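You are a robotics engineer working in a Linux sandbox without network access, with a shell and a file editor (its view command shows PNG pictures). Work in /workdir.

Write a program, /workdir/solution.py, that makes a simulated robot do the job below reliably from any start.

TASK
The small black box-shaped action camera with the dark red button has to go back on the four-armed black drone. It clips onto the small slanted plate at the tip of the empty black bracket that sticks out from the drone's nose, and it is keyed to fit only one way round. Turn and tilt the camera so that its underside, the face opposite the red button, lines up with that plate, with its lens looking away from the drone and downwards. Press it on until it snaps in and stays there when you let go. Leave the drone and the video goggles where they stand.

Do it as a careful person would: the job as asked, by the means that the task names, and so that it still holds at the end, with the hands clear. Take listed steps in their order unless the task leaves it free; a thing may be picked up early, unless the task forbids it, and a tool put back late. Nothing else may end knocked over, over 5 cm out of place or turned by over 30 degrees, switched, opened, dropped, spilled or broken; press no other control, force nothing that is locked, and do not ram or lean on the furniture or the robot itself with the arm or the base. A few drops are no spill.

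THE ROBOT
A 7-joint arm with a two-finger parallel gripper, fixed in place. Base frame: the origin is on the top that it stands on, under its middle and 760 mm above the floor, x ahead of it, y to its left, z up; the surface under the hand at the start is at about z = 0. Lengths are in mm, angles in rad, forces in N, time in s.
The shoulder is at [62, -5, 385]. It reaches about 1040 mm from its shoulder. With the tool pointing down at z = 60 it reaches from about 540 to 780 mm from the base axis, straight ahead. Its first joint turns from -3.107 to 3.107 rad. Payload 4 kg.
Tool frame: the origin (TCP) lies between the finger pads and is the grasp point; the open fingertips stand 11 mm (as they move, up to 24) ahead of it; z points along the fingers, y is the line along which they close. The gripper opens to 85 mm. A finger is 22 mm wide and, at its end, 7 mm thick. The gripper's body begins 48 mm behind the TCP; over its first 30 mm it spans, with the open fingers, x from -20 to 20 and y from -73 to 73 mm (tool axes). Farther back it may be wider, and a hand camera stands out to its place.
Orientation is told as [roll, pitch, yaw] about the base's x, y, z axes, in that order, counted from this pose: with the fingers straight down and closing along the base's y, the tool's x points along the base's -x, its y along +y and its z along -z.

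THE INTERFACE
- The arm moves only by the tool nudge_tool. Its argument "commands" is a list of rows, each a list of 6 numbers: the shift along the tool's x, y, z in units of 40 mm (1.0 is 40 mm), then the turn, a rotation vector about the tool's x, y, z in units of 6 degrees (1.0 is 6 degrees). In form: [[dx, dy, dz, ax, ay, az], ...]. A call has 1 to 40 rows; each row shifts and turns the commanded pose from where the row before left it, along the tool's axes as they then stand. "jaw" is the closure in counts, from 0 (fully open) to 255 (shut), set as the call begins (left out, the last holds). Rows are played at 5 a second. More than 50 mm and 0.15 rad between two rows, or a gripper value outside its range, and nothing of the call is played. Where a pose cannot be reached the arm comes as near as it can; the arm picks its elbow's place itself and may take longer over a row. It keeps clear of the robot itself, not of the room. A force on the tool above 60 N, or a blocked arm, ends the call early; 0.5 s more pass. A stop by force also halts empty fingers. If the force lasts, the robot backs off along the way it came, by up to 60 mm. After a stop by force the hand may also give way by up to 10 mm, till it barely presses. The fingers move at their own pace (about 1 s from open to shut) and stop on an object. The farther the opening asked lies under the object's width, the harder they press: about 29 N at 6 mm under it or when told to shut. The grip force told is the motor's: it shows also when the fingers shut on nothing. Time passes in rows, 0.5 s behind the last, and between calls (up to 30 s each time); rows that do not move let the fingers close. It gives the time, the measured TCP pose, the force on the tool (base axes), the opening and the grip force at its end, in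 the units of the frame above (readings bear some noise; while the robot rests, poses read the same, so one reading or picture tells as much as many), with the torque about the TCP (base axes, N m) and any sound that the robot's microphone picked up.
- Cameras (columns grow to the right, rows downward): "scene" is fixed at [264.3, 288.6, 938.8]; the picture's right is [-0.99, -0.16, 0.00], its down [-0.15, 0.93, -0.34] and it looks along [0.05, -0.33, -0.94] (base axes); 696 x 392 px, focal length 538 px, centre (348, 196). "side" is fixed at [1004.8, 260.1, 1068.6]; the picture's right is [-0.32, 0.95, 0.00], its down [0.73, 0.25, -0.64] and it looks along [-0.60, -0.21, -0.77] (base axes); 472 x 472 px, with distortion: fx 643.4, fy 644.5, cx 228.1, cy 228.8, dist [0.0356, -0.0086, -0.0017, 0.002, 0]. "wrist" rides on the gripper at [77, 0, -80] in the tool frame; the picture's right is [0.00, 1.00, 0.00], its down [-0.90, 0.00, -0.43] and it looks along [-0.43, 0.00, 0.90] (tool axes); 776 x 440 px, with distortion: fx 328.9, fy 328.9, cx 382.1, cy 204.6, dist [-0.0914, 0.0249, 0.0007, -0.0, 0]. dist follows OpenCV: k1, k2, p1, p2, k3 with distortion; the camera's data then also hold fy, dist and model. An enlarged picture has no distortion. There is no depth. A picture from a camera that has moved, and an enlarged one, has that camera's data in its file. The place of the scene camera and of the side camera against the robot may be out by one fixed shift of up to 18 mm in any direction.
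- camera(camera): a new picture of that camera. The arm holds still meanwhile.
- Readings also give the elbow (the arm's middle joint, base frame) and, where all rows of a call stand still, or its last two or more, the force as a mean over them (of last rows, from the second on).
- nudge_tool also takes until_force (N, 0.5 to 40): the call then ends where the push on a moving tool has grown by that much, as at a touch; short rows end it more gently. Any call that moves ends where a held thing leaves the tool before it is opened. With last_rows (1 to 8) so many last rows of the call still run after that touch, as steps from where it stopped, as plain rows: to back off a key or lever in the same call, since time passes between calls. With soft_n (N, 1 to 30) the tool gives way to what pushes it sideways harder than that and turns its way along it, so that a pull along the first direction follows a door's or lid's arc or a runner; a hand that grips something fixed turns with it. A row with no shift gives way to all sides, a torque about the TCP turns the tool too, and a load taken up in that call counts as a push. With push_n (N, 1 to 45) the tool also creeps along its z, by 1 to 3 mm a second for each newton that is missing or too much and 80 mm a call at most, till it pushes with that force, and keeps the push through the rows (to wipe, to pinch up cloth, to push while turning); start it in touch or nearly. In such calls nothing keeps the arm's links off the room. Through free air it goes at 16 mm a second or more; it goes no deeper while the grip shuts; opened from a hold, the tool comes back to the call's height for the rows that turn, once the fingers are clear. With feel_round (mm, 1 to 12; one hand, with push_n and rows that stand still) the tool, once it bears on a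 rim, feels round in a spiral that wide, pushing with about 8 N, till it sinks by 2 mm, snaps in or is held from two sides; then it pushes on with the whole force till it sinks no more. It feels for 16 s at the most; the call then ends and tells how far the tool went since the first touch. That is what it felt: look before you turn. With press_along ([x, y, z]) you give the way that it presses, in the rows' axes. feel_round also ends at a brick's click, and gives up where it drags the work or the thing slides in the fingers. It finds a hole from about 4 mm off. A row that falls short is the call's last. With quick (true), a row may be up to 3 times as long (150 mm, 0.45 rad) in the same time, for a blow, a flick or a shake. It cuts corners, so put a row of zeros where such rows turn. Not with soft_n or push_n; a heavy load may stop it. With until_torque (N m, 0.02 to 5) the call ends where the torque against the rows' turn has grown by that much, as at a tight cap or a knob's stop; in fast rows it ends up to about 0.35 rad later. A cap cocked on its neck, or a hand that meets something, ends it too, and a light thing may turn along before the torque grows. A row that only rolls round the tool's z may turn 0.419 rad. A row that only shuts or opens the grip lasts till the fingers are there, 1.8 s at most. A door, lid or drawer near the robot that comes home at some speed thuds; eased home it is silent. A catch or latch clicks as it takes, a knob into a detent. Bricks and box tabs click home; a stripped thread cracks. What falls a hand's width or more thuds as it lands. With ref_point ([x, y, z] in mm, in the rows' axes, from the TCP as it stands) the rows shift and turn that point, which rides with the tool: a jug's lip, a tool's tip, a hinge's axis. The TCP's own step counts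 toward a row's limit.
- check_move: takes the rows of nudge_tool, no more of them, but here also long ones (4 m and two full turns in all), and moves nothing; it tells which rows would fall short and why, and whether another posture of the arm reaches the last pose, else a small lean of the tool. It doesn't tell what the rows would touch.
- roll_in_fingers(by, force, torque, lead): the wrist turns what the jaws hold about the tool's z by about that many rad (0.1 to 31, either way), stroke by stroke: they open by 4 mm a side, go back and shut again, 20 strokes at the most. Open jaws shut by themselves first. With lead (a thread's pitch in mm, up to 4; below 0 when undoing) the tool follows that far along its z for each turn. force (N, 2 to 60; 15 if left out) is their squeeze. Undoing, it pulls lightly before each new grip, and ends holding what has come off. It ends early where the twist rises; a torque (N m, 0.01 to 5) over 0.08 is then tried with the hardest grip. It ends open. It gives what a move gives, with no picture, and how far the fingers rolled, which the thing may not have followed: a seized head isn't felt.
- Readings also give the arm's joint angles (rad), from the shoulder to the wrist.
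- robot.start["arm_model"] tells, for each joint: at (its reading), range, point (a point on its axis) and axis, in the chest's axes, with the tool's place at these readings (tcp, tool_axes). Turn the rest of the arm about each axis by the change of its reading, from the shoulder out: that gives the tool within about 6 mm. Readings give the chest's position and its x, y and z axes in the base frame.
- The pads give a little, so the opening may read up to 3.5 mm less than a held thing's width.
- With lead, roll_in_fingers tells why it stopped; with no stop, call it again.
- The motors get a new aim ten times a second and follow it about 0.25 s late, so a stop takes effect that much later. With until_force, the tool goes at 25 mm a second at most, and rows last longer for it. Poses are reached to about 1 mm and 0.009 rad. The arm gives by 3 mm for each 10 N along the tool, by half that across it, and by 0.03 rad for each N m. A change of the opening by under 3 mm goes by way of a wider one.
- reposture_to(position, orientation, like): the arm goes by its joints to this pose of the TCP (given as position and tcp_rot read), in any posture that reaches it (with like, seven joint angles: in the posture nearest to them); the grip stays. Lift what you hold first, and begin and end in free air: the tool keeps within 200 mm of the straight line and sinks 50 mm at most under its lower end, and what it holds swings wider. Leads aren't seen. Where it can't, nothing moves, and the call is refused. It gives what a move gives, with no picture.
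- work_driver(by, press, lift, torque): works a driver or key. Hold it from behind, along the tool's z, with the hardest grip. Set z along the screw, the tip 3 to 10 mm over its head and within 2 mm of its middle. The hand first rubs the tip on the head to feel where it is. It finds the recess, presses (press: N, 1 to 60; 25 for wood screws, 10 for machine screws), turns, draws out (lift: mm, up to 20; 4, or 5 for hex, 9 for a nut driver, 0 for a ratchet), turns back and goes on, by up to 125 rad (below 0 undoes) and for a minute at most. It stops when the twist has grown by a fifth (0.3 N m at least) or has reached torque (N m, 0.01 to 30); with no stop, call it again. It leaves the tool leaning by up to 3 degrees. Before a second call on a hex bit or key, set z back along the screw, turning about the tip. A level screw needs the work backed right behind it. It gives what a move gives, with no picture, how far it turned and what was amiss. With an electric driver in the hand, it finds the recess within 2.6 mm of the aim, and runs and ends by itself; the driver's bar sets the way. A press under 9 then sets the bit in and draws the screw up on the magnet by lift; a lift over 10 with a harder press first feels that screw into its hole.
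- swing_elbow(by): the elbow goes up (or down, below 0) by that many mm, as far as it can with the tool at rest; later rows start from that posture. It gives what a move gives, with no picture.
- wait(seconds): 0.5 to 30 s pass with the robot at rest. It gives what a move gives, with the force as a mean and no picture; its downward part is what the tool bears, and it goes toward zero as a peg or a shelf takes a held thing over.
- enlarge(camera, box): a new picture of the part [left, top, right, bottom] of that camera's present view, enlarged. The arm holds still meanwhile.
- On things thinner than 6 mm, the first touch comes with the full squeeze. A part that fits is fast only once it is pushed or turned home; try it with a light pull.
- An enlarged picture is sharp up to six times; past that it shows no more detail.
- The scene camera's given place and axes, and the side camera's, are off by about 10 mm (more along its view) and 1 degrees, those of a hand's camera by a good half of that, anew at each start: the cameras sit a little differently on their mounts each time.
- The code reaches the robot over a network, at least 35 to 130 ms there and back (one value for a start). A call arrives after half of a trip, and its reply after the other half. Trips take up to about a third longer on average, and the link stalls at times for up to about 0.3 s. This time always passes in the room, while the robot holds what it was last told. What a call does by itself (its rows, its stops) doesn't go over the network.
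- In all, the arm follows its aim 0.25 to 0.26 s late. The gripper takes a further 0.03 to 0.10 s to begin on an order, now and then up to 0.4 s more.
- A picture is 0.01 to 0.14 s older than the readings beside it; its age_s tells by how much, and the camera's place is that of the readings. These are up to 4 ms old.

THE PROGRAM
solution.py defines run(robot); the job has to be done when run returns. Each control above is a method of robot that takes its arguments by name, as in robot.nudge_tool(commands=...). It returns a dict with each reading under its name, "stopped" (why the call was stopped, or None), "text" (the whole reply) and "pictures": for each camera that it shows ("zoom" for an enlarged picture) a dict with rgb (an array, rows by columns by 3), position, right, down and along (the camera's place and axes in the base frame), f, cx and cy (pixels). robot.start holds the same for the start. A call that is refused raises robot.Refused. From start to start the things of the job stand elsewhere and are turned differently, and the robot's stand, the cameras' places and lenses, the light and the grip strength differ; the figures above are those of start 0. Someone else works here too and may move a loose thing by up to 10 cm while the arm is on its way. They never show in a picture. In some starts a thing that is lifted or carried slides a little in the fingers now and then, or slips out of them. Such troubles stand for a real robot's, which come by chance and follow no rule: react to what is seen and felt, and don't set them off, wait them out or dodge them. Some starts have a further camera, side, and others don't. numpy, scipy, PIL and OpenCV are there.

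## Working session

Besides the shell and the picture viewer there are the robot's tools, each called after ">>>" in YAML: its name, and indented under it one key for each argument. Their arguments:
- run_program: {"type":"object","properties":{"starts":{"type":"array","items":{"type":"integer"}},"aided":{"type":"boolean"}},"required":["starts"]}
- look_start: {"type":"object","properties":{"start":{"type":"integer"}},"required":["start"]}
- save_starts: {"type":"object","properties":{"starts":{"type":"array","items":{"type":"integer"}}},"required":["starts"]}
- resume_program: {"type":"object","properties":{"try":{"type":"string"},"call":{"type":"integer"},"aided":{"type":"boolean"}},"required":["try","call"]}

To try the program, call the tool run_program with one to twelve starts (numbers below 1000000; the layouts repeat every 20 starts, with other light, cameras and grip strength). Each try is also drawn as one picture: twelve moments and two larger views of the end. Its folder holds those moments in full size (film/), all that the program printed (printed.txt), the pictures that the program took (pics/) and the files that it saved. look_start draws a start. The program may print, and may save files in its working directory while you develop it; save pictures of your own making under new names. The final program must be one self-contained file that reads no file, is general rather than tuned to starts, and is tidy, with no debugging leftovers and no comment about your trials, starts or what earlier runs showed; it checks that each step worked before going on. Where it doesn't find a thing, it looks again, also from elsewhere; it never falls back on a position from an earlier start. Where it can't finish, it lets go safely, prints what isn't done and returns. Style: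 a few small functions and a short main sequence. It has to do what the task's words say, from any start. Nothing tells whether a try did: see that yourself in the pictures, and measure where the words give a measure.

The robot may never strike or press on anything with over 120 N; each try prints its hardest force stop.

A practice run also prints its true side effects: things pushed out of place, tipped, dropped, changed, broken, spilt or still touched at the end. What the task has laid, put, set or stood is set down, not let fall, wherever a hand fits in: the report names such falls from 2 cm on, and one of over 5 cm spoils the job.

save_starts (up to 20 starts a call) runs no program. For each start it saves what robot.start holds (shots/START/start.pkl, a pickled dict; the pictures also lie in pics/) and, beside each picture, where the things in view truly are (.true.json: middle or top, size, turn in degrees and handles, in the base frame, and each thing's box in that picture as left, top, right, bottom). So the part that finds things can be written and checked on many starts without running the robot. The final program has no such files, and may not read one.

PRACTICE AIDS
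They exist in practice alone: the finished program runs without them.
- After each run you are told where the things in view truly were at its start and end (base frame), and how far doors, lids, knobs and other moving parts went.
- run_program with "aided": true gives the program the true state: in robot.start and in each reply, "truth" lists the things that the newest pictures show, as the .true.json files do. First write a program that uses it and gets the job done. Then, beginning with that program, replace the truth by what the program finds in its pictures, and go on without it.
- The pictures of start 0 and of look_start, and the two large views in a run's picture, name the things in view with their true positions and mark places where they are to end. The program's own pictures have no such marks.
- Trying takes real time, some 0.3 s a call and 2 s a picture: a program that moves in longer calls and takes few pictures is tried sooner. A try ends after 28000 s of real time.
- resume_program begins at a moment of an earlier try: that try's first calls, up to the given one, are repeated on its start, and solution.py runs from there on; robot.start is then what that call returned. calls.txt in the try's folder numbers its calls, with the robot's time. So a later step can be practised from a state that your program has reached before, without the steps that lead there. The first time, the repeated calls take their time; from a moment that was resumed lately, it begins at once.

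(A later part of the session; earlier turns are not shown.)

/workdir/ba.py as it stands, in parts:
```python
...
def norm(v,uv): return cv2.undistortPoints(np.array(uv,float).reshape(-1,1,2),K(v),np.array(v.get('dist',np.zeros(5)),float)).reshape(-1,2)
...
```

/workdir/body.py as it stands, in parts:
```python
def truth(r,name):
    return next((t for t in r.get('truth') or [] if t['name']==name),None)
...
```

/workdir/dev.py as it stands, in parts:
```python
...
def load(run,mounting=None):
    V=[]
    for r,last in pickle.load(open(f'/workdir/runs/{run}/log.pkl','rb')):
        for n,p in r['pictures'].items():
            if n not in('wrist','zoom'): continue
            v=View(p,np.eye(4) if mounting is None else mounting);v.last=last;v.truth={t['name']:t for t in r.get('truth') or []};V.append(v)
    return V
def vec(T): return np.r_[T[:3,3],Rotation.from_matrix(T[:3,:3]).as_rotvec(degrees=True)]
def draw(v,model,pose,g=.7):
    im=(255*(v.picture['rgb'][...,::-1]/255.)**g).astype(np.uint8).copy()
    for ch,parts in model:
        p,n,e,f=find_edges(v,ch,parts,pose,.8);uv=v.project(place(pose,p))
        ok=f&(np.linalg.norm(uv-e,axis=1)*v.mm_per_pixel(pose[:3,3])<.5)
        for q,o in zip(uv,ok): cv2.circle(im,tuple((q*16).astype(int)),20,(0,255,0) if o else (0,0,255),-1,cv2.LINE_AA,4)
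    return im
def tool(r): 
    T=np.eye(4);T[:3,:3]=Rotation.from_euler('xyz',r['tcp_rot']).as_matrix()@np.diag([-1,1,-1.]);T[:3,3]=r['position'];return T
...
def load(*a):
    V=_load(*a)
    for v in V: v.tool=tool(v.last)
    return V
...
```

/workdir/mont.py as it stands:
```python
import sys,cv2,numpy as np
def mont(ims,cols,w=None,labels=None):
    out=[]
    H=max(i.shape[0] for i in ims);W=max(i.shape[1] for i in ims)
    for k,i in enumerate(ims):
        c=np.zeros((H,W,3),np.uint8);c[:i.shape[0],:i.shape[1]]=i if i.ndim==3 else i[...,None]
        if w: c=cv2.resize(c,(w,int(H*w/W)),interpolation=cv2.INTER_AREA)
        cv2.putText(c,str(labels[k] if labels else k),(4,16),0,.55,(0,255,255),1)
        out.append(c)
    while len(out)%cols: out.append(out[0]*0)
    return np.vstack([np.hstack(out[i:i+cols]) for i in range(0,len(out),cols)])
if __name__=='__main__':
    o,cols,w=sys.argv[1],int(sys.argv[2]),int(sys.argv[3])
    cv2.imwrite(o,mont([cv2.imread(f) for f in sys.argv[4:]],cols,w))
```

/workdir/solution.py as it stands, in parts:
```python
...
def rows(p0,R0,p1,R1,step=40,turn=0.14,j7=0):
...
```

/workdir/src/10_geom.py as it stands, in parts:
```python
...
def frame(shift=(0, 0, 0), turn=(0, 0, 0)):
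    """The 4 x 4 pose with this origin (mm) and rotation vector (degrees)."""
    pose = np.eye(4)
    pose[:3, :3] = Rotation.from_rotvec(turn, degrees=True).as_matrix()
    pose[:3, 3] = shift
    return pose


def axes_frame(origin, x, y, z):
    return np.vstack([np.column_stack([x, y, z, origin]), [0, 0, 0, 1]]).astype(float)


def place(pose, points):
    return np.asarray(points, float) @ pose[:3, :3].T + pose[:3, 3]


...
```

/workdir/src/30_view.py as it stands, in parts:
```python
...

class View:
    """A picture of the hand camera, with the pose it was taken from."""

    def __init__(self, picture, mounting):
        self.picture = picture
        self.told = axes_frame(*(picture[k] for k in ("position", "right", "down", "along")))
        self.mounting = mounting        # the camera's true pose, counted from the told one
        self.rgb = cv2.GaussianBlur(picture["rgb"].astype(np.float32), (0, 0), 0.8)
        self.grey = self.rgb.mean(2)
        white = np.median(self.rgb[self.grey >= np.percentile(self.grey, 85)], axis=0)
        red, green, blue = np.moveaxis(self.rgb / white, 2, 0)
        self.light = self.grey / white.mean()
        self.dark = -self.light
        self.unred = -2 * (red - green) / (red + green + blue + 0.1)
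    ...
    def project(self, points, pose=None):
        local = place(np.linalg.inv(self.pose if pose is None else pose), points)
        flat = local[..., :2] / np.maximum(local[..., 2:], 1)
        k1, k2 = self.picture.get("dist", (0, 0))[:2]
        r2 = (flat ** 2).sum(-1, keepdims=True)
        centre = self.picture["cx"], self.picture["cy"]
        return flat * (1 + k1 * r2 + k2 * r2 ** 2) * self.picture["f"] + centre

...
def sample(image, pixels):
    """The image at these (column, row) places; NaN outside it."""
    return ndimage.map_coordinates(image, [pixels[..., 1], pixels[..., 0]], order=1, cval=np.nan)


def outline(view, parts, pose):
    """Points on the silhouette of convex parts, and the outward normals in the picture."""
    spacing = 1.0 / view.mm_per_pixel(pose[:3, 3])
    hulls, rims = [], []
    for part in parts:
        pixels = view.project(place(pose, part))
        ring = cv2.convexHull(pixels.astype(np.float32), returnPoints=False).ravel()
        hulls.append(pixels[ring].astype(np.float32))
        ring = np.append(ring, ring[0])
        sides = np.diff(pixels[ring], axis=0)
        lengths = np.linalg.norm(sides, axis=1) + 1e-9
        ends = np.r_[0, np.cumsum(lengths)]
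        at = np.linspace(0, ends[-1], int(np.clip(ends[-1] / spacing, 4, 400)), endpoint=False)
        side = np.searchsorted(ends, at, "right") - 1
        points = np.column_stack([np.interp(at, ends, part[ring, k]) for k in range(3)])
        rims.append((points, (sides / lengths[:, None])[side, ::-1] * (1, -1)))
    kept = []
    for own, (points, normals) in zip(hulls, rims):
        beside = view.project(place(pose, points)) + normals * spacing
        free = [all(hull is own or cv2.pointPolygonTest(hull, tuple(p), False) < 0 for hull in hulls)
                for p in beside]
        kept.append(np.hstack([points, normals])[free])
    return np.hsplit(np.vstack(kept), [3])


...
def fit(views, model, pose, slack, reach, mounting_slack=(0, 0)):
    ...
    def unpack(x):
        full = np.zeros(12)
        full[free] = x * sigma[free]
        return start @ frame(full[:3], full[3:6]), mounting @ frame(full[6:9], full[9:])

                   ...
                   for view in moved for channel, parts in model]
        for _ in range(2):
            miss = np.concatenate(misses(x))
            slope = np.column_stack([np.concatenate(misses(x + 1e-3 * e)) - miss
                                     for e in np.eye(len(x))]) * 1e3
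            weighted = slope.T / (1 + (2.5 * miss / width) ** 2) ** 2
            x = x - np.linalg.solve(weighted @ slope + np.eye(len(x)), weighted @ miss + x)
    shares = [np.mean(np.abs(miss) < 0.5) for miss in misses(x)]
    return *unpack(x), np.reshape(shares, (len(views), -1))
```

View /workdir/view/a.png

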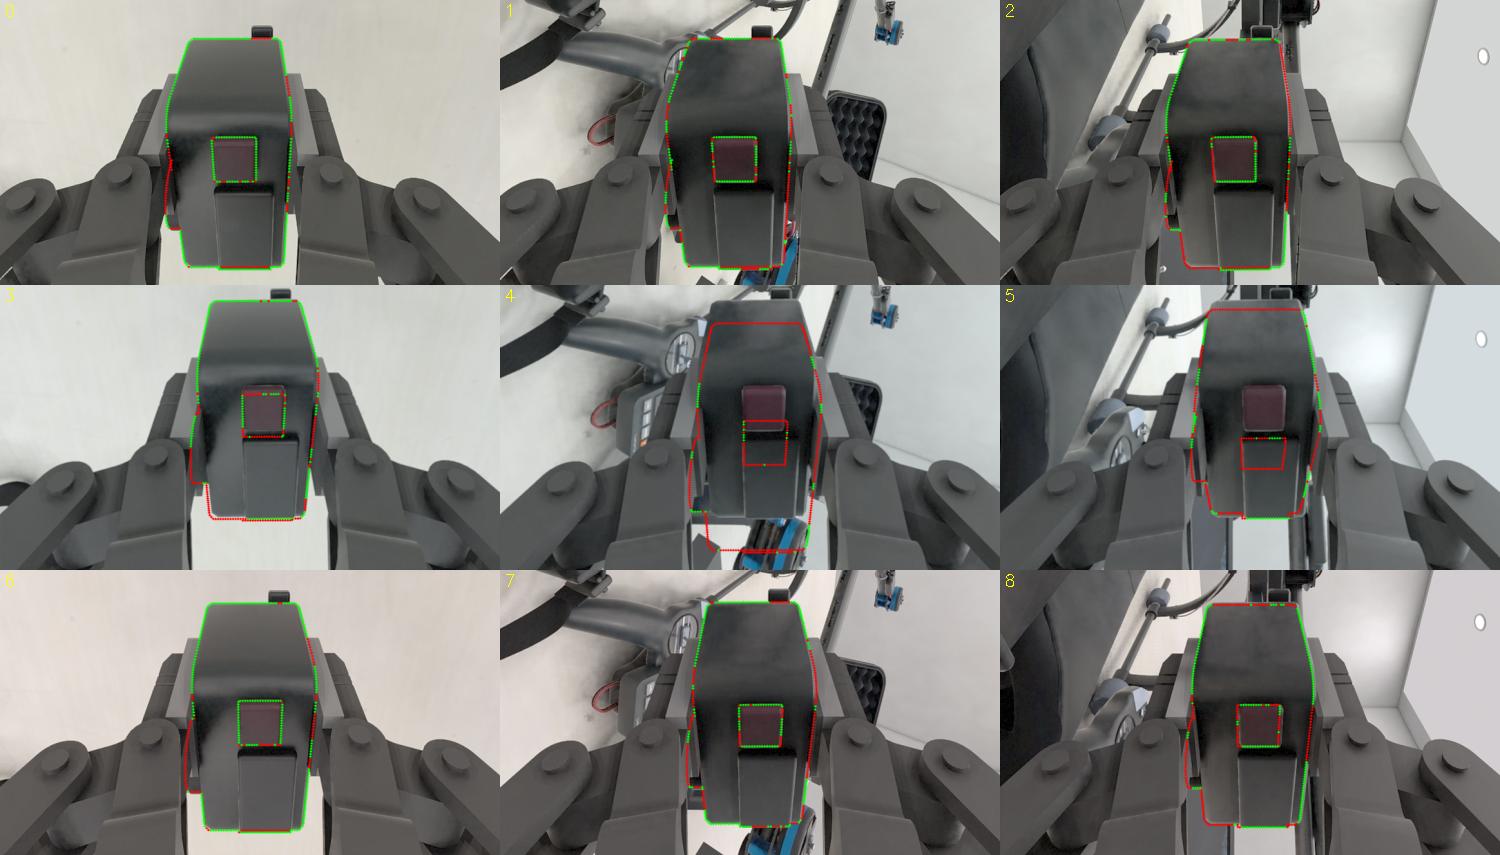

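```bash
cd /workdir && ls runs/004_start1 runs/004_start1/pics | head -40; cat > t6.py <<'E'
from dev import *
H=pickle.load(open('H.pkl','rb'))
GRASP=axes_frame((-12,0,33),(-1,0,0),(0,1,0),(0,0,-1))
ims=[]
def multi(v):
    res=[]
    for dx,dz,a in itertools.product((0,-8,8),(0,-8),(0,-15,15,-30,30)):
        T0=v.tool@frame((dx,0,-dz),(0,a,0))@np.linalg.inv(GRASP)
        T,_,s=fit([v],CAMERA,T0,[6,.7,6,.5,10,.5],5)
        res.append((s.sum(),s.ravel(),T))
    res.sort(key=lambda r:-r[0])
    for _,s,T in res[:4]: print('    ',vec(np.linalg.inv(v.tool)@T@GRASP),s)
    T=res[0][2];tr=v.truth.get('action camera');print('  bbox',place(T,(1.25,-3,23.1)),tr and (tr['centre'],tr['yaw'],tr['tilt']))
    ims.append(draw(v,CAMERA,T,.5))
V=load('008_start4',H[1])
for k in (13,14,15,18): print(k);multi(V[k])
V=load('004_start1',H[3])
for k,v in enumerate(V):
    if v.last['grip_width']<35: print(k,v.picture['f']);multi(v)
cv2.imwrite('view/a.png',mont(ims,4,400))
E
python t6.py
```

```text
runs/004_start1:
calls.txt
film
film.png
log.pkl
pics
printed.txt
solution.py

runs/004_start1/pics:
000_scene.json
000_scene.png
000_side.json
000_side.png
000_wrist.json
000_wrist.png
010_wrist.json
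010_wrist.png
014_wrist.json
014_wrist.png
016_wrist.json
016_wrist.png
019_wrist.json
019_wrist.png
024_wrist.json
024_wrist.png
025_side.json
025_side.png
026_scene.json
026_scene.png
031_wrist.json
031_wrist.png
032_side.json
032_side.png
033_scene.json
033_scene.png
035_wrist.json
035_wrist.png
036_side.json
036_side.png
13
     [ 5.78 -0.06  5.82  0.03 -0.09 -0.52] [0.76 0.96]
     [ 5.74 -0.05  5.87  0.02 -0.14 -0.56] [0.76 0.94]
     [ 5.76 -0.05  5.86  0.02 -0.07 -0.55] [0.76 0.94]
     [ 5.76 -0.06  5.84  0.03 -0.13 -0.53] [0.76 0.94]
  bbox [299.41 176.34  83.5 ] ([299.0, 176.0, 83.0], 1.0, 0)
14
     [ 6.34 -0.47  5.53  0.   -0.28 -0.59] [0.78 0.99]
     [ 6.32 -0.47  5.55  0.   -0.32 -0.6 ] [0.77 0.97]
     [ 6.32 -0.48  5.54  0.01 -0.36 -0.58] [0.77 0.97]
     [ 6.32 -0.47  5.56  0.   -0.26 -0.62] [0.77 0.96]
  bbox [424.02 153.51 159.44] ([424.0, 153.0, 159.0], -179.0, 0)
15
     [ 6.13 -0.62  6.31 -0.22 -0.55  0.01] [0.59 0.72]
     [ 6.12 -0.62  6.3  -0.21 -0.46  0.01] [0.59 0.71]
     [ 6.11 -0.62  6.32 -0.22 -0.51  0.01] [0.58 0.71]
     [ 6.14 -0.62  6.28 -0.21 -0.37  0.  ] [0.58 0.71]
  bbox [494.64  -8.12 214.86] ([495.0, -9.0, 215.0], -180.0, 60)
18
     [ 5.62 -0.79  6.52 -0.07 -0.86 -0.07] [0.58 0.82]
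     [ 5.46 -0.81  6.66 -0.05 -0.98 -0.11] [0.56 0.82]
     [ 5.5  -0.81  6.62 -0.05 -0.95 -0.1 ] [0.56 0.82]
     [ 5.66 -0.78  6.48 -0.09 -0.81 -0.05] [0.57 0.81]
  bbox [514.87 -65.48 147.25] ([516.0, -65.0, 148.0], -180.0, 90)
2 328.9
     [ 0.38 -0.6  -2.03 -0.11 -0.43 -0.26] [0.71 0.95]
     [ 0.41 -0.6  -2.07 -0.12 -0.38 -0.25] [0.71 0.95]
     [ 0.41 -0.6  -2.07 -0.12 -0.33 -0.25] [0.7  0.95]
     [ 0.36 -0.6  -2.01 -0.1  -0.47 -0.26] [0.71 0.94]
  bbox [351.26 173.68  23.52] ([350.0, 174.0, 23.0], 0.0, 0)
3 328.9
     [-1.68 -0.57 -0.45 -0.05  3.86 -0.09] [0.67 0.85]
     [-1.66 -0.56 -0.48 -0.05  3.91 -0.09] [0.68 0.84]
     [-1.69 -0.57 -0.44 -0.05  3.9  -0.1 ] [0.67 0.85]
     [-1.7  -0.57 -0.43 -0.05  3.86 -0.09] [0.67 0.85]
  bbox [356.34 174.36 186.98] ([355.0, 175.0, 187.0], 0.0, 5)
4 328.9
     [ 6.19  0.37  0.6   0.01 30.01  0.14] [0.33 0.65]
     [-2.99 -0.34  8.69 -0.14 29.29 -0.06] [0.43 0.55]
     [-4.41 -0.47  0.7  -0.02 14.34 -0.19] [0.36 0.58]
     [-8.71 -1.49  6.82 -0.37 18.49 -0.04] [0.5  0.33]
  bbox [567.92 -14.9  143.66] ([553.0, -17.0, 143.0], -160.0, 90)
5 328.9
     [-3.94 -0.28  0.34 -0.12 14.97  0.01] [0.36 0.58]
     [-8.11 -1.09  3.32 -0.15 12.71 -0.39] [0.33 0.56]
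     [ 3.37 -0.09  2.75 -0.08 29.91  0.04] [0.31 0.56]
     [ 1.34  0.2   4.6  -0.02 29.68 -0.03] [0.33 0.53]
  bbox [555.19 -58.7  140.19] ([555.0, -63.0, 140.0], -160.0, 90)
6 328.9
     [-3.86 -0.19  0.14 -0.04 15.14 -0.01] [0.32 0.64]
     [ 4.65  0.05  1.62 -0.05 30.01 -0.02] [0.32 0.58]
     [ 3.46  0.14  2.72  0.02 29.86  0.12] [0.31 0.51]
     [-8.43 -1.21  6.19 -0.27 18.46 -0.14] [0.46 0.35]
  bbox [554.49 -73.1  140.8 ] ([554.0, -77.0, 141.0], -160.0, 90)
```

View /workdir/view/a.png

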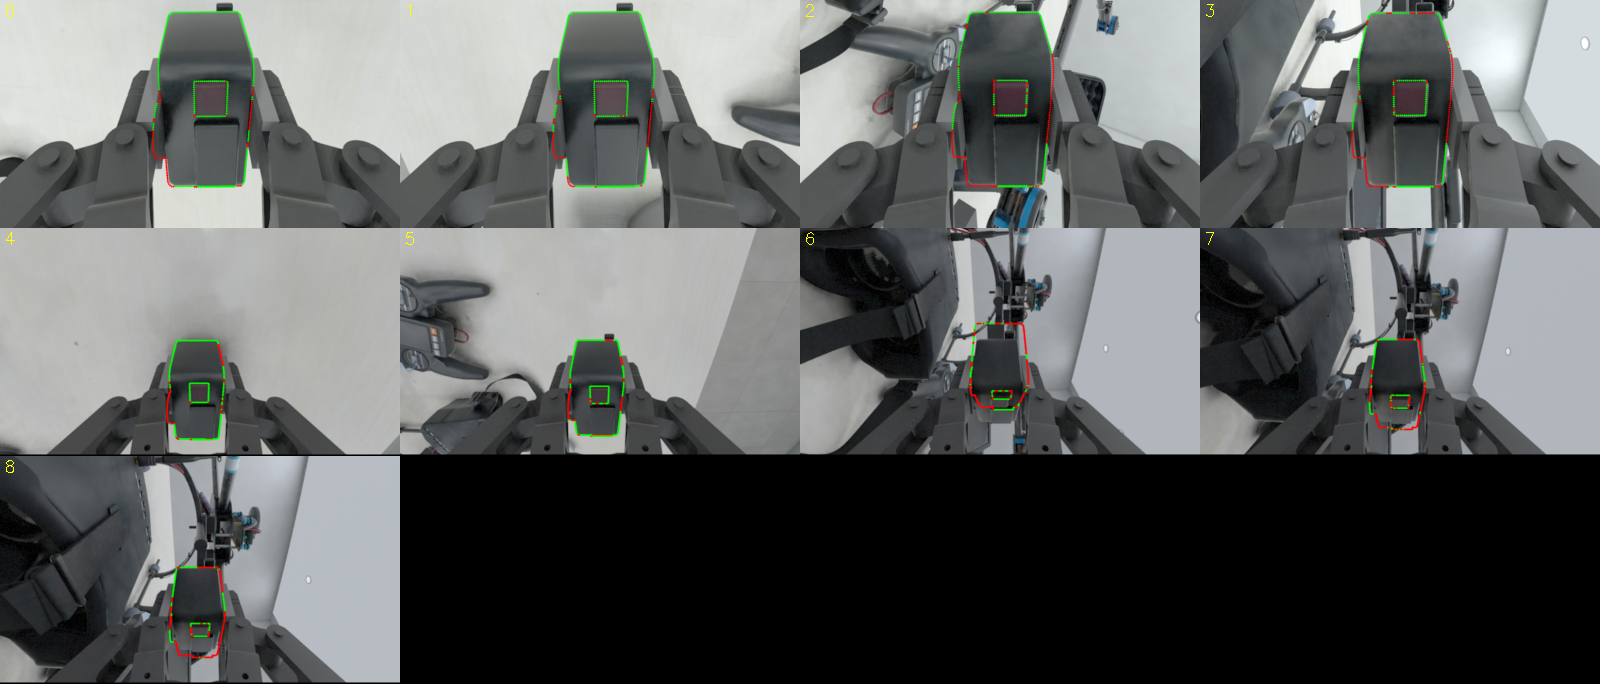

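```bash
cd /workdir && mkdir -p old && cp -r src old/src1 && cat > src/10_geom.py <<'E'
"""Clip the action camera onto the plate at the tip of the drone's bracket.

Both are measured with the hand camera, by fitting their outlines to pictures from several
sides. Lengths are in mm, angles in degrees, and a pose is a 4 x 4 matrix.
"""
import copy
import itertools
from collections import namedtuple

import cv2
import numpy as np
from numpy.linalg import inv, norm
from scipy import ndimage
from scipy.spatial.transform import Rotation


class Setback(Exception):
    """A step hasn't worked."""


# ---------------------------------------------------------------- poses and shapes

def frame(shift=(0, 0, 0), turn=(0, 0, 0)):
    """The pose with this origin and rotation vector."""
    return axes_frame(shift, *Rotation.from_rotvec(turn, degrees=True).as_matrix().T)


def axes_frame(origin, x, y, z):
    return np.vstack([np.column_stack([x, y, z, origin]), [0, 0, 0, 1]]).astype(float)


def turn_of(pose):
    return Rotation.from_matrix(pose[:3, :3]).as_rotvec(degrees=True)


def place(pose, points):
    return np.asarray(points, float) @ pose[:3, :3].T + pose[:3, 3]


def raised(pose, by):
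    return frame((0, 0, by)) @ pose


def near(a, b, distance, angle):
    return norm(a[:3, 3] - b[:3, 3]) < distance and norm(turn_of(inv(a) @ b)) < angle


def bearing(vector):
    return np.degrees(np.arctan2(vector[1], vector[0]))


def block(xs, ys, zs, radius=0.0):
    """Corners of a box whose edges along y are rounded."""
    arc = np.linspace(0, np.pi / 2, 7 if radius else 1)
    return np.array([(x - sx * radius * (1 - np.cos(a)), y, z - sz * radius * (1 - np.sin(a)))
                     for x, sx in zip(xs, (-1, 1)) for z, sz in zip(zs, (-1, 1))
                     for y in ys for a in arc])


def rod(x, ys, z, radius):
    """Corners of a cylinder along y."""
    return block((x - radius, x + radius), ys, (z - radius, z + radius), radius)

E
cat > src/20_model.py <<'E'

# A model is a list of layers: convex parts, and the channel of a picture that rises at their outline.

# The action camera. Origin: middle of the underside; z to the red button, -y along the lens.
BODY = np.vstack([block((-33, 33), (-14.3, 14.3), (0, 44), 8),
                  block((-32, 32), (-15.5, 15.5), (1, 43), 7)])
LENS = rod(16, (-21.5, -15), 25.1, 11.6)
HATCH = block((-8.7, 24.5), (-4.5, 11.1), (43, 46.1))
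POWER_KEY = block((32, 35.5), (-3.1, 6.1), (17.8, 28.8))
BUTTON = block((-26.8, -13.2), (-3.9, 6.7), (45, 46.3))
CAMERA = [("light", [BODY, LENS, HATCH, POWER_KEY, BUTTON]), ("unred", [BUTTON])]
MIDDLE = (0, 0, 22)
GRASP = frame((-11, 0, 33), (0, 180, 0))        # the tool, clear of the lens and of both keys

# The drone's bracket. Origin: middle of the upright plate's face; y out of the nose, z up.
PLATE = block((-10.7, 10.7), (-4.1, 0), (-10.7, 10.7), 0.8)
YOKE = [block((-6.8, 6.8), (-30.6, -4.1), (-1.5, 5.1)), block((-11.7, 11.7), (-40.7, -30.6), (-1, 8.4))]
for side in (-1, 1):
    YOKE += [rod(28.9 * side, (-53.4, -37.5), 2.8, 7.2), rod(28.9 * side, (-120, -53.4), 2.8, 5.3),
             np.array([(x * side, y, z) for z in (-0.9, 8.4)
                       for x, y in ((11.7, -31.1), (9.7, -40.7), (23.3, -37.8), (23.3, -47.8))])]
SCREW = rod(0, (9.4, 9.5), -35.6, 2.6)[:, [0, 2, 1]]
BRACKET = [("light", [PLATE, *YOKE]), ("dark", [SCREW])]
BRACKET_HEIGHT = 145                            # above the drone's feet
HINGE = frame((0, -8.3, 1.8))                   # the plate tilts about its x
SEAT = axes_frame((0, 1.7, 0.3), (-1, 0, 0), (0, 0, 1), (0, 1, 0))     # the camera on the plate

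# The open gripper, in the tool frame.
GRIPPER = [np.vstack([block((-15, 15), (38 * s, 58 * s), (0, 16)), block((-24, 24), (30 * s, 80 * s), (-55, -25))])
           for s in (-1, 1)] + [block((-24, 24), (-60, 60), (-60, -44))]

E
python - <<'E'
import re
s=open('/workdir/src/30_view.py').read()
s=s.replace('''class View:
    """A picture of the hand camera, with the pose it was taken from."""

    def __init__(self, picture, mounting):
        self.picture = picture
''','''EDGE_CONTRAST = 0.04
Fit = namedtuple("Fit", "pose mounting shares")


class View:
    """A picture of the hand camera, with the pose it was taken from."""

    def __init__(self, picture, tool, mounting):
        self.picture, self.tool = picture, tool
''').replace('np.linalg.inv','inv').replace('np.linalg.norm','norm')
s=s.replace("    return *unpack(x), np.reshape(shares, (len(views), -1))\n",'''    return Fit(*unpack(x), np.reshape(shares, (len(views), -1)))


def best_fit(views, model, guesses, *limits):
    return max((fit(views, model, guess, *limits) for guess in guesses), key=lambda f: f.shares.sum())
''')
open('/workdir/src/30_view.py','w').write(s)
E
cat > src/40_spot.py <<'E'

CELL = 2.0
PLAN = np.stack(np.meshgrid(np.arange(0, 1000, CELL), np.arange(-800, 800, CELL)), -1)


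def floor_plan(view, height):
    """The picture laid onto a level plane: 0 for dark, 1 for light, NaN where it isn't seen."""
    shade = np.clip((view.light - 0.3) / 0.3, 0, 1)
    for part in GRIPPER:
        hull = cv2.convexHull(view.project(place(view.tool, part), view.told).astype(np.int32))
        cv2.fillConvexPoly(shade, hull, np.nan)
    return sample(shade, view.project(np.insert(PLAN, 2, height, axis=-1)))


def spot(views, inside, outside, height, yaws):
    """The likeliest poses of a dark shape on lighter ground, best first."""
    plans = np.array([floor_plan(view, height) for view in views])
    seen = np.isfinite(plans).sum(0)
    plan = np.where(seen, np.nansum(plans, 0) / np.maximum(seen, 1), 0.3).astype(np.float32)
    kernel = (outside / outside.sum() - 1.5 * inside / inside.sum()).astype(np.float32)
    middle = (len(kernel) // 2,) * 2
    scores = np.array([cv2.filter2D(plan, -1, cv2.warpAffine(
        kernel, cv2.getRotationMatrix2D(middle, -yaw, 1), kernel.shape)) for yaw in yaws])
    best = scores.max(0)
    peaks = np.argwhere((best == ndimage.maximum_filter(best, 15)) & (best > 0.2))
    peaks = peaks[np.argsort(-best[tuple(peaks.T)])[:4]]
    return [frame((*PLAN[i, j], height), (0, 0, yaws[scores[:, i, j].argmax()])) for i, j in peaks]


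def spot_camera(views):
    radius = CELL * np.hypot(*np.mgrid[-30:31, -30:31])
    return spot(views, radius < 15, (radius > 46) & (radius < 60), MIDDLE[2], [0])


def spot_bracket(views):
    inside = np.zeros((131, 131), np.uint8)
    for part in (PLATE, *YOKE):
        cv2.fillConvexPoly(inside, cv2.convexHull(np.int32(16 * (part[:, :2] / CELL + 65))), 1, shift=4)
    away, deep = (ndimage.distance_transform_edt(inside == k) for k in (0, 1))
    outside = (away > 1) & (away < 5)
    outside[:8] = False                         # the rods run on into the drone
    return spot(views, deep > 1, outside, BRACKET_HEIGHT, np.arange(0, 360, 4.0))


def resting_poses(view, spotted):
    """Every way in which the camera could rest to make the dark patch seen at this place."""
    patches, _ = ndimage.label(floor_plan(view, 35) < 0.3)
    beside = patches[norm(PLAN - spotted[:2, 3], axis=-1) < 20]
    if not beside.any():
        return []
    cells = PLAN[patches == np.bincount(beside[beside > 0]).argmax()]
    centre, _, angle = cv2.minAreaRect(cells.astype(np.float32))
    poses = []
    for face, quarter in itertools.product(FACES, range(4)):
        pose = frame((*centre, 0), (0, 0, angle + 90 * quarter)) @ frame(turn=face) @ inv(frame(MIDDLE))
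        poses.append(raised(pose, -place(pose, BODY)[:, 2].min()))
    return poses

FACES=[(0,0,0),(90,0,0),(-90,0,0),(0,90,0),(0,-90,0),(180,0,0)]
E
cat > src/50_hand.py <<'E'

# ---------------------------------------------------------------- the hand

OPEN, AJAR, LOOSE, SHUT = 0, 60, 110, 255
STILL = [[0.0] * 6] * 2
ABOVE_ALL = 350


class Hand:
    """The gripper and the camera that rides on it."""

    def __init__(self, robot):
        self.robot, self.reading, self.mounting = robot, robot.start, np.eye(4)
        self.first = View(robot.start["pictures"]["wrist"], self.pose, self.mounting)
        self.eye = inv(self.pose) @ self.first.told

    @property
    def pose(self):
        axes = Rotation.from_euler("xyz", self.reading["tcp_rot"]).as_matrix() * (-1, 1, -1)
        return axes_frame(self.reading["position"], *axes.T)

    @property
    def holds(self):
        return 20 < self.reading["grip_width"] < 42 and self.reading["grip_force"] > 5

    def nudge(self, rows, **options):
        """Play the rows; returns why they were stopped, if they were."""
        for first in range(0, len(rows), 40):
            self.reading = self.robot.nudge_tool(commands=rows[first:first + 40], **options)
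            if self.reading["stopped"]:
                return self.reading["stopped"]

    def grip(self, jaw):
        self.nudge(STILL * 3, jaw=jaw)

    def rows_to(self, goal, step=35):
        """Rows of a straight move, with the roll going the way round that the wrist has room for."""
        way = inv(self.pose) @ goal
        axis = np.cross((0, 0, 1), way[:3, 2])
        swing = axis / (norm(axis) + 1e-12) * np.degrees(np.arctan2(norm(axis), way[2, 2]))
        roll = turn_of(frame(turn=-swing) @ way)[2]
        if abs(roll) > 30:
            wrist = np.degrees(self.reading["joint angles"][6]) + bearing(self.pose[:, 3]) - bearing(goal[:, 3])
            roll = min((roll - 360, roll, roll + 360), key=lambda r: abs(wrist - r))
        count = int(max(norm(way[:3, 3]) / step, np.hypot(norm(swing), roll) / 8)) + 1
        path = [frame(t * way[:3, 3], t * swing) @ frame(turn=(0, 0, t * roll))
                for t in np.linspace(0, 1, count + 1)]
        return [np.r_[row[:3, 3] / 40, turn_of(row) / 6].tolist()
                for row in (inv(a) @ b for a, b in zip(path, path[1:]))]

    def move(self, goal, **options):
        stopped = self.nudge(self.rows_to(goal) + STILL, **options)
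        if stopped:
            raise Setback(f"a move was stopped: {stopped}")

    def reach(self, goal, **options):
        """Move, and correct what the arm leaves over."""
        for _ in range(4):
            self.move(goal, **options)
            if near(self.pose, goal, 0.5, 0.4):
                break
        if not near(self.pose, goal, 2, 2):
            raise Setback("the arm doesn't reach its aim")

    def travel(self, goal, height=ABOVE_ALL):
        """Move up, across at this height or higher, and down."""
        height = max(height, self.pose[2, 3], goal[2, 3])
        for pose in (raised(self.pose, height - self.pose[2, 3]), raised(goal, height - goal[2, 3]), goal):
            if not near(self.pose, pose, 5, 2):
                self.move(pose)

    def look(self, target=None, half=None):
        """A view of all, or an enlarged one of what lies within `half` mm of the target."""
        if target is None:
            return View(self.robot.camera(camera="wrist")["pictures"]["wrist"], self.pose, self.mounting)
        eye = self.pose @ self.eye @ self.mounting
        size = np.array(self.first.grey.shape[::-1])
        reach = np.minimum(half * self.first.picture["f"] / norm(target - eye[:3, 3]) / size[1], 0.5) * size
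        middle = np.clip(self.first.project(target, eye), reach, size - reach)
        box = np.r_[middle - reach, middle + reach].astype(int).tolist()
        return View(self.robot.enlarge(camera="wrist", box=box)["pictures"]["zoom"], self.pose, self.mounting)

    def look_from(self, target, heading, dip, distance, half=None):
        """Bring the hand camera to face the target along this heading and dip, and look."""
        gaze = frame(target, (0, 0, heading)) @ frame(turn=(0, dip, 0))
        self.travel(gaze @ axes_frame((-distance, 0, 0), (0, 1, 0), (0, 0, 1), (1, 0, 0)) @ inv(self.eye))
        return self.look(target if half else None, half)

E
cat > src/60_steps.py <<'E'

# ---------------------------------------------------------------- finding and measuring

SWEEPS = ((470, (-25, 0, 25)), (420, (55, 15, -15, -55)), (680, (-35, 0, 35)))


def search(hand, name, spotter, measure):
    """Look over the table, from ever other places, till a spotted thing stands a close look."""
    for radius, azimuths in SWEEPS:
        views = [hand.look_from(place(frame(turn=(0, 0, a)), (radius, 0, 0)), a + 180, 90, 520)
                 for a in azimuths]
        for spotted in spotter(views):
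            pose = measure(hand, spotted)
            if pose is not None:
                return pose
    raise Setback(f"the {name} wasn't found")


def measure_camera(hand, spotted):
    """The action camera's pose, or None. The same pictures calibrate the hand camera."""
    heading = bearing(spotted[:, 3]) + 180
    views = [hand.look_from(spotted[:3, 3], heading, 90, 380, 70)]
    rough = [fit(views, CAMERA, pose, (8, 8, 8, 3, 3, 3), 5) for pose in resting_poses(views[0], spotted)]
    rough = sorted((f for f in rough if f.shares[0, 0] > 0.5), key=lambda f: -f.shares.sum())[:6]
    if not rough:
        return None
    middle = place(rough[0].pose, MIDDLE)
    views += [hand.look_from(middle, heading + turn, dip, distance, 60)
              for turn, dip, distance in ((-75, 60, 400), (75, 60, 400), (20, 70, 240))]
    found = best_fit(views, CAMERA, [f.pose for f in rough], (8, 8, 8, 4, 4, 4), 12, (6, 1))
    if found.shares[:, 0].min() < 0.65:
        return None
    hand.mounting = found.mounting
    return found.pose


def measure_bracket(hand, spotted):
    """The poses of the bracket and of its hinged plate, or None."""
    def look(pose, heading, dip, distance, half):
        return hand.look_from(place(pose, (0, -25, 0)), bearing(pose[:, 0]) + heading, dip, distance, half)

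    views = [look(spotted, 180, 80, 330, 65)]
    guesses = [spotted @ frame((x, y, 0)) for x in (-4, 4) for y in range(-21, 22, 7)]
    rough = best_fit(views, BRACKET, guesses, (5, 5, 1, 0, 0, 4), 4)
    if rough.shares.min() < 0.4:
        return None
    views += [look(rough.pose, -120, 50, 250, 55), look(rough.pose, -90, 22, 220, 55)]
    found = fit(views, BRACKET, rough.pose, (3, 3, 3, 0.5, 0.5, 2), 4)
    if found.shares[:, 0].min() < 0.4:
        return None
    hinge = best_fit(views, [("light", [place(inv(HINGE), PLATE)])],
                     [found.pose @ HINGE @ frame(turn=(tilt, 0, 0)) for tilt in range(0, 50, 15)],
                     (0, 0, 0, 8, 0, 0), 2)
    return found.pose, hinge.pose @ inv(HINGE)


def fit_held(hand, grips):
    """Fit the camera between the fingers; a grip is its pose in the tool frame."""
    view = hand.look(place(hand.pose, (-5, 0, 3)), 46)
    found = best_fit([view], CAMERA, [hand.pose @ grip for grip in grips], (6, 0.7, 6, 0.5, 10, 0.5), 5)
    return inv(hand.pose) @ found.pose, found.shares


# ---------------------------------------------------------------- the steps

def pick_up(hand, camera):
    """Take the camera from above, after a last look at it. Returns where the tool took it."""
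    hand.travel(raised(camera @ GRASP, 75))
    found = fit([hand.look(place(camera, MIDDLE), 55)], CAMERA, camera, (5, 5, 0.3, 0, 0, 5), 5)
    if found.shares.min() < 0.6:
        raise Setback("the camera isn't where it was")
    grasp = found.pose @ GRASP
    hand.reach(raised(grasp, 40), jaw=AJAR)
    hand.reach(grasp, until_force=8)
    hand.grip(SHUT)
    if not hand.holds:
        raise Setback("the fingers missed the camera")
    return grasp


def measure_grip(hand):
    slides = [frame((x, 0, z), (0, turn, 0)) @ inv(GRASP)
              for x in (0, -8, 8) for z in (0, 8) for turn in (0, -15, 15, -30, 30)]
    grip, shares = fit_held(hand, slides)
    if shares.min() < 0.5:
        raise Setback("the camera sits badly in the fingers")
    return grip


def press_on(hand, plate, grip):
    """From in front of the plate, press the camera on. Tells whether it snapped in and holds."""
    def tool_at(gap):
        return plate @ frame((0, gap, 0)) @ SEAT @ inv(grip)

    hand.move(tool_at(50))
    hand.reach(tool_at(15))
    now, shares = fit_held(hand, [grip])
    if near(now, grip, 3, 3) and shares.min() > 0.3:
        hand.nudge(hand.rows_to(tool_at(-4), step=2), until_force=8)
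        if "snap" in hand.reading["text"]:
            return True
    hand.move(tool_at(50))
    return False


def clip_on(hand, bracket, plate, grasp):
    """Carry the camera to the plate and press it on; its grip is measured over the bare table."""
    in_front = bracket @ frame((-10, 110, 75), (30, 0, 0)) @ frame(turn=(90, 0, 0))
    for _ in range(5):
        hand.travel(raised(grasp, 60), 0)
        grip = measure_grip(hand)
        hand.travel(in_front, 0)
        again = fit([hand.look(place(bracket, (0, -25, 0)), 55)], BRACKET, bracket, (3, 3, 0, 0, 0, 2), 3)
        if again.shares[0, 0] < 0.4 or not near(again.pose, bracket, 3, 2):
            raise Setback("the drone isn't where it was")
        if press_on(hand, plate, grip):
            return
        hand.move(in_front)
    raise Setback("the camera doesn't snap in")


def let_go(hand, plate):
    hand.grip(LOOSE)
    hand.move(frame(70 * plate[:3, 1]) @ hand.pose)
    seat = plate @ SEAT
    view = hand.look_from(place(seat, MIDDLE), bearing(-plate[:, 1]), 35, 260, 55)
    found = fit([view], CAMERA, seat, (2, 2, 2, 2, 2, 2), 3)
    if found.shares[0, 1] < 0.4:
        raise Setback("the camera hasn't stayed on the plate")


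def put_back(hand, grasp):
    if hand.holds:
        hand.travel(raised(grasp, 40), 0)
        hand.nudge(hand.rows_to(raised(grasp, -10), step=4), until_force=4)
        hand.grip(AJAR)
    hand.move(raised(hand.pose, 80))
    hand.grip(OPEN)


def run(robot):
    hand = Hand(robot)
    grasp = None
    for _ in range(4):
        try:
            camera = search(hand, "action camera", spot_camera, measure_camera)
            bracket, plate = search(hand, "drone's bracket", spot_bracket, measure_bracket)
            grasp = pick_up(hand, camera)
            clip_on(hand, bracket, plate, grasp)
            let_go(hand, plate)
            print("The camera is on the drone.")
            return
        except Setback as setback:
            print(f"Setback: {setback}.")
            put_back(hand, grasp)
    print("Not done: the camera isn't on the drone.")
E
cat > devtail.py <<'E'


# ---- development logging
import pickle as _pk, time as _time
np.set_printoptions(precision=1,suppress=True,linewidth=170)
_LOG=[];_H=[None];_depth=[0]
def _vec(T): return np.r_[T[:3,3],turn_of(T)]
def _say(*a):
    with open('dev.txt','a') as f: print(_H[0].reading['time'] if _H[0] else 0,*a,file=f)
_look=Hand.look
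def _look2(s,*a,**k):
    _H[0]=s;v=_look(s,*a,**k);v.n=len(_LOG);_LOG.append((v.picture,v.tool,v.mounting,{k:x for k,x in s.reading.items() if k!='pictures'}));return v
Hand.look=_look2
_fit=fit;_bf=best_fit
def _rep(tag,views,f): _say(tag,[v.n for v in views],_vec(f.pose),'H',_vec(f.mounting),(100*f.shares).astype(int).tolist())
def fit(views,*a,**k):
    f=_fit(views,*a,**k)
    if not _depth[0] and (len(views)>1 or a[2][0]!=8 or f.shares[0,0]>.7): _rep('fit',views,f)
    return f
def best_fit(views,*a,**k):
    _depth[0]+=1;f=_bf(views,*a,**k);_depth[0]-=1;_rep('best',views,f);return f
_spot=spot
def spot(*a):
    r=_spot(*a);_say('spot',[np.r_[p[:2,3],bearing(p[:,0])].round().tolist() for p in r]);return r
_fh=fit_held
def fit_held(h,g):
    r=_fh(h,g);_say('held',_vec(r[0]@GRASP),h.reading['grip_width'],h.reading['grip_force']);return r
_nudge=Hand.nudge
def _nudge2(s,rows,**k):
    r=_nudge(s,rows,**k);x=s.reading
    extra=[l for l in x['text'].split('\n') if l.split(':')[0] not in ('time','position','tcp_rot','wrist_force','wrist_torque','grip_width','grip_force','joint angles','elbow','chest position','chest axes',"joints allow a turn about the tool's z of",'mean force')]
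    if r or k.get('until_force') or extra: _say('nudge',len(rows),k,x['position'],'F',x['wrist_force'],'w',x['grip_width'],extra)
    return r
Hand.nudge=_nudge2
_move=Hand.move
def _move2(s,g,**k):
    _H[0]=s;_move(s,g,**k)
    if not near(s.pose,g,6,2): _say('short',_vec(g),_vec(inv(g)@s.pose),s.reading['joint angles'])
Hand.move=_move2
_reach=Hand.reach
def _reach2(s,g,**k):
    t=s.reading['time'];_reach(s,g,**k);_say('reach',g[:3,3],_vec(inv(g)@s.pose),round(s.reading['time']-t,1),s.reading['joint angles'])
Hand.reach=_reach2
_run=run
def run(robot):
    try: _run(robot)
    finally: _pk.dump(_LOG,open('log.pkl','wb'))
E
cat > build.sh <<'E'
#!/bin/bash
cd /workdir; cat src/*.py > solution.py
for x in "$@"; do cat $x >> solution.py; done
python -c "import solution"
E
chmod +x build.sh; ./build.sh devtail.py; wc solution.py
```

```text
  569  3042 25206 solution.py
```

>>> run_program:
  starts: [21]

```text
start 21: the program ran to its end; ended at 132 s after 68 calls; force stops 0; side effects: none; picture: runs/009_start21/film.png
truly, at the start (base frame, mm): camera tilt mount middle [557.0, -110.0, 145.0], turned to -0.0 degrees (shut 0.0, open 45.0); drone bind button middle [506.0, -272.0, 204.0], slid to -0.0 (shut 0.0, open 1.0); front right motor middle [327.0, -87.0, 210.0], turned to -0.0 degrees (shut 0.0, open 360.0); quadcopter drone middle [553.0, -323.0, 134.0], turned 180.0 degrees; outer telemetry antenna middle [498.0, -443.0, 212.0], turned to 0.0 degrees (shut 0.0, open 90.0); transmitter arm switch middle [410.0, -208.0, 60.0], turned to -22.0 degrees (shut -22.0, open 22.0); inner telemetry antenna middle [519.0, -442.0, 212.0], turned to 0.0 degrees (shut 0.0, open 90.0); transmitter mode switch middle [421.0, -194.0, 61.0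], turned to -22.0 degrees (shut -22.0, open 22.0); transmitter volume knob middle [399.0, -196.0, 56.0], turned to 0.0 degrees (shut 0.0, open 240.0); throttle stick middle [430.0, -142.0, 68.0], turned to -25.0 degrees (shut -25.0, open 25.0); yaw gimbal middle [427.0, -151.0, 52.0], turned to 0.0 degrees (shut 0.0, open 25.0); transmitter backlight switch middle [303.0, -161.0, 60.0], turned to -22.0 degrees (shut -22.0, open 22.0); pitch stick middle [314.0, -117.0, 70.0], turned to 0.0 degrees (shut 0.0, open 25.0); transmitter calibrate button middle [407.0, -94.0, 57.0], slid to -0.0 (shut 0.0, open 1.0); transmitter beeper button middle [393.0, -90.0, 57.0], slid to -0.0 (shut 0.0, open 1.0); transmitter bind button middle [380.0, -86.0, 57.0], slid to -0.0 (shut 0.0, open 1.0)
truly, at the end (base frame, mm): camera tilt mount middle [557.0, -110.0, 145.0], turned to -0.0 degrees (shut 0.0, open 45.0); camera record button middle [577.0, -59.0, 146.0], slid to -0.0 (shut 0.0, open 1.0); action camera middle [557.0, -81.0, 142.0], turned 180.0 degrees; camera power button middle [523.0, -81.0, 146.0], slid to -0.0 (shut 0.0, open 1.0); goggles top strap middle [602.0, -3.0, 41.0]; second goggles side strap middle [511.0, 2.0, 17.0]; front right motor middle [327.0, -87.0, 210.0], turned to 0.0 degrees (shut 0.0, open 360.0); goggles head pad middle [590.0, 47.0, 4.0], turned -171.0 degrees; front left motor middle [787.0, -88.0, 210.0], turned to 0.0 degrees (shut 0.0, open 360.0); goggles antenna middle [671.0, -168.0, 125.0], turned -170.0 degrees; video goggles middle [615.0, -107.0, 43.0], turned -170.0 degrees; first goggles side strap middle [674.0, 34.0, 18.0]; goggles menu button middle [614.0, -175.0, 83.0], slid to -0.0 (shut 0.0, open 1.0); goggles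 band up button middle [626.0, -173.0, 83.0], slid to -0.0 (shut 0.0, open 1.0); goggles channel up button middle [637.0, -170.0, 83.0], slid to -0.0 (shut 0.0, open 1.0); goggles power button middle [649.0, -168.0, 83.0], slid to -0.0 (shut 0.0, open 1.0)
truly, parts that move: camera tilt mount turns from 0 (shut) to 45 (open) degrees: -0 at the start, -0 to -0 on the way, -0 at the end; drone bind button slides from 0 (shut) to 1 (open) mm: -0 at the start, -0 to -0 on the way, -0 at the end; front right motor turns from 0 (shut) to 360 (open) degrees: -0 at the start, -0 to -0 on the way, 0 at the end; outer telemetry antenna turns from 0 (shut) to 90 (open) degrees: 0 at the start, 0 to 0 on the way, 0 at the end; transmitter arm switch turns from -22 (shut) to 22 (open) degrees: -22 at the start, -22 to -22 on the way, -22 at the end; inner telemetry antenna turns from 0 (shut) to 90 (open) degrees: 0 at the start, 0 to 0 on the way, 0 at the end; transmitter mode switch turns from -22 (shut) to 22 (open) degrees: -22 at the start, -22 to -22 on the way, -22 at the end; transmitter volume knob turns from 0 (shut) to 240 (open) degrees: 0 at the start, 0 to 0 on the way, 0 at the end
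The camera is on the drone.
```

```bash
cd /workdir && cat runs/009_start21/dev.txt; python mont.py view/a.png 1 1100 runs/009_start21/film.png
```

```text
12.0 spot [[356.0, 182.0, 0.0], [276.0, -734.0, 0.0], [582.0, 48.0, 0.0], [414.0, -384.0, 0.0]]
16.1 fit [3] [346.9 181.6  -8.   -0.3  -0.2   0.3] H [0. 0. 0. 0. 0. 0.] [[98, 100]]
39.5 best [3, 4, 5, 6] [350.1 178.4   0.2   0.1   0.1   0.4] H [ 1.9 -1.  -7.8  0.1  0.5 -0.2] [[100, 98], [95, 95], [85, 94], [91, 92]]
52.4 spot [[560.0, -108.0, 0.0], [560.0, -276.0, 180.0], [670.0, -442.0, -112.0], [542.0, -566.0, 180.0]]
60.3 best [10] [ 556.9 -105.6  146.5    0.     0.     0.5] H [ 1.9 -1.  -7.8  0.1  0.5 -0.2] [[82, 100]]
74.9 fit [10, 11, 12] [ 556.9 -105.6  144.7   -0.2    0.5    0.4] H [ 1.9 -1.  -7.8  0.1  0.5 -0.2] [[81, 100], [89, 100], [78, 100]]
74.9 best [10, 11, 12] [ 557.  -113.9  146.5   -0.     0.5    0.4] H [ 1.9 -1.  -7.8  0.1  0.5 -0.2] [[56], [79], [49]]
83.8 fit [13] [350.4 179.4   0.4   0.1   0.1   0.4] H [ 1.9 -1.  -7.8  0.1  0.5 -0.2] [[97, 98]]
89.3 reach [339.5 179.2  73.4] [ 0.1 -0.6 -0.4 -0.1  0.  -0.2] 5.5 [0.314, 0.785, -0.337, 2.239, 1.018, 0.274, 1.595]
92.0 nudge 4 {'until_force': 8} [339.4, 178.8, 33.7] F [0.4, -0.2, -0.1] w 65.2 []
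93.2 nudge 3 {'until_force': 8} [339.5, 179.2, 33.8] F [-0.6, 0.1, -1.0] w 65.2 []
93.2 reach [339.5 179.2  33.4] [-0.  -0.  -0.4 -0.1  0.1  0.4] 3.9 [0.475, 0.874, -0.117, 2.232, 1.129, 0.094, 1.464]
97.1 best [14] [350.6 180.   60.7  -0.3  -0.2   0.2] H [ 1.9 -1.  -7.8  0.1  0.5 -0.2] [[74, 81]]
97.1 held [ 0.6  1.3 -0.8  0.5 -0.5 -0.2] 30.7 24.6
109.2 fit [15] [ 557.3 -104.5  144.7   -0.2    0.5    0.4] H [ 1.9 -1.  -7.8  0.1  0.5 -0.2] [[83, 72]]
116.6 reach [566.9 -56.7 143.6] [ 0.8  0.6 -0.3 -0.3  0.3 -0.1] 5.0 [0.738, 1.548, 0.538, 1.194, 0.728, 1.478, -0.911]
116.6 best [16] [ 555.9  -89.   144.9   -0.9 -127.9 -126.5] H [ 1.9 -1.  -7.8  0.1  0.5 -0.2] [[53, 71]]
116.6 held [-0.6  0.2 -0.3  0.3 -1.5  0. ] 30.7 25.0
119.9 nudge 10 {'until_force': 8} [567.6, -70.5, 144.4] F [1.2, 0.8, -0.4] w 30.7 ['heard: snap', "stopped in row 10: the force on the tool changed by as much as was asked; the commanded pose now lies on the row's line, as far along as the tool got"]
131.5 fit [17] [ 557.2 -103.3  145.5    0.  -126.7 -127.4] H [ 1.9 -1.  -7.8  0.1  0.5 -0.2] [[68, 92]]
```

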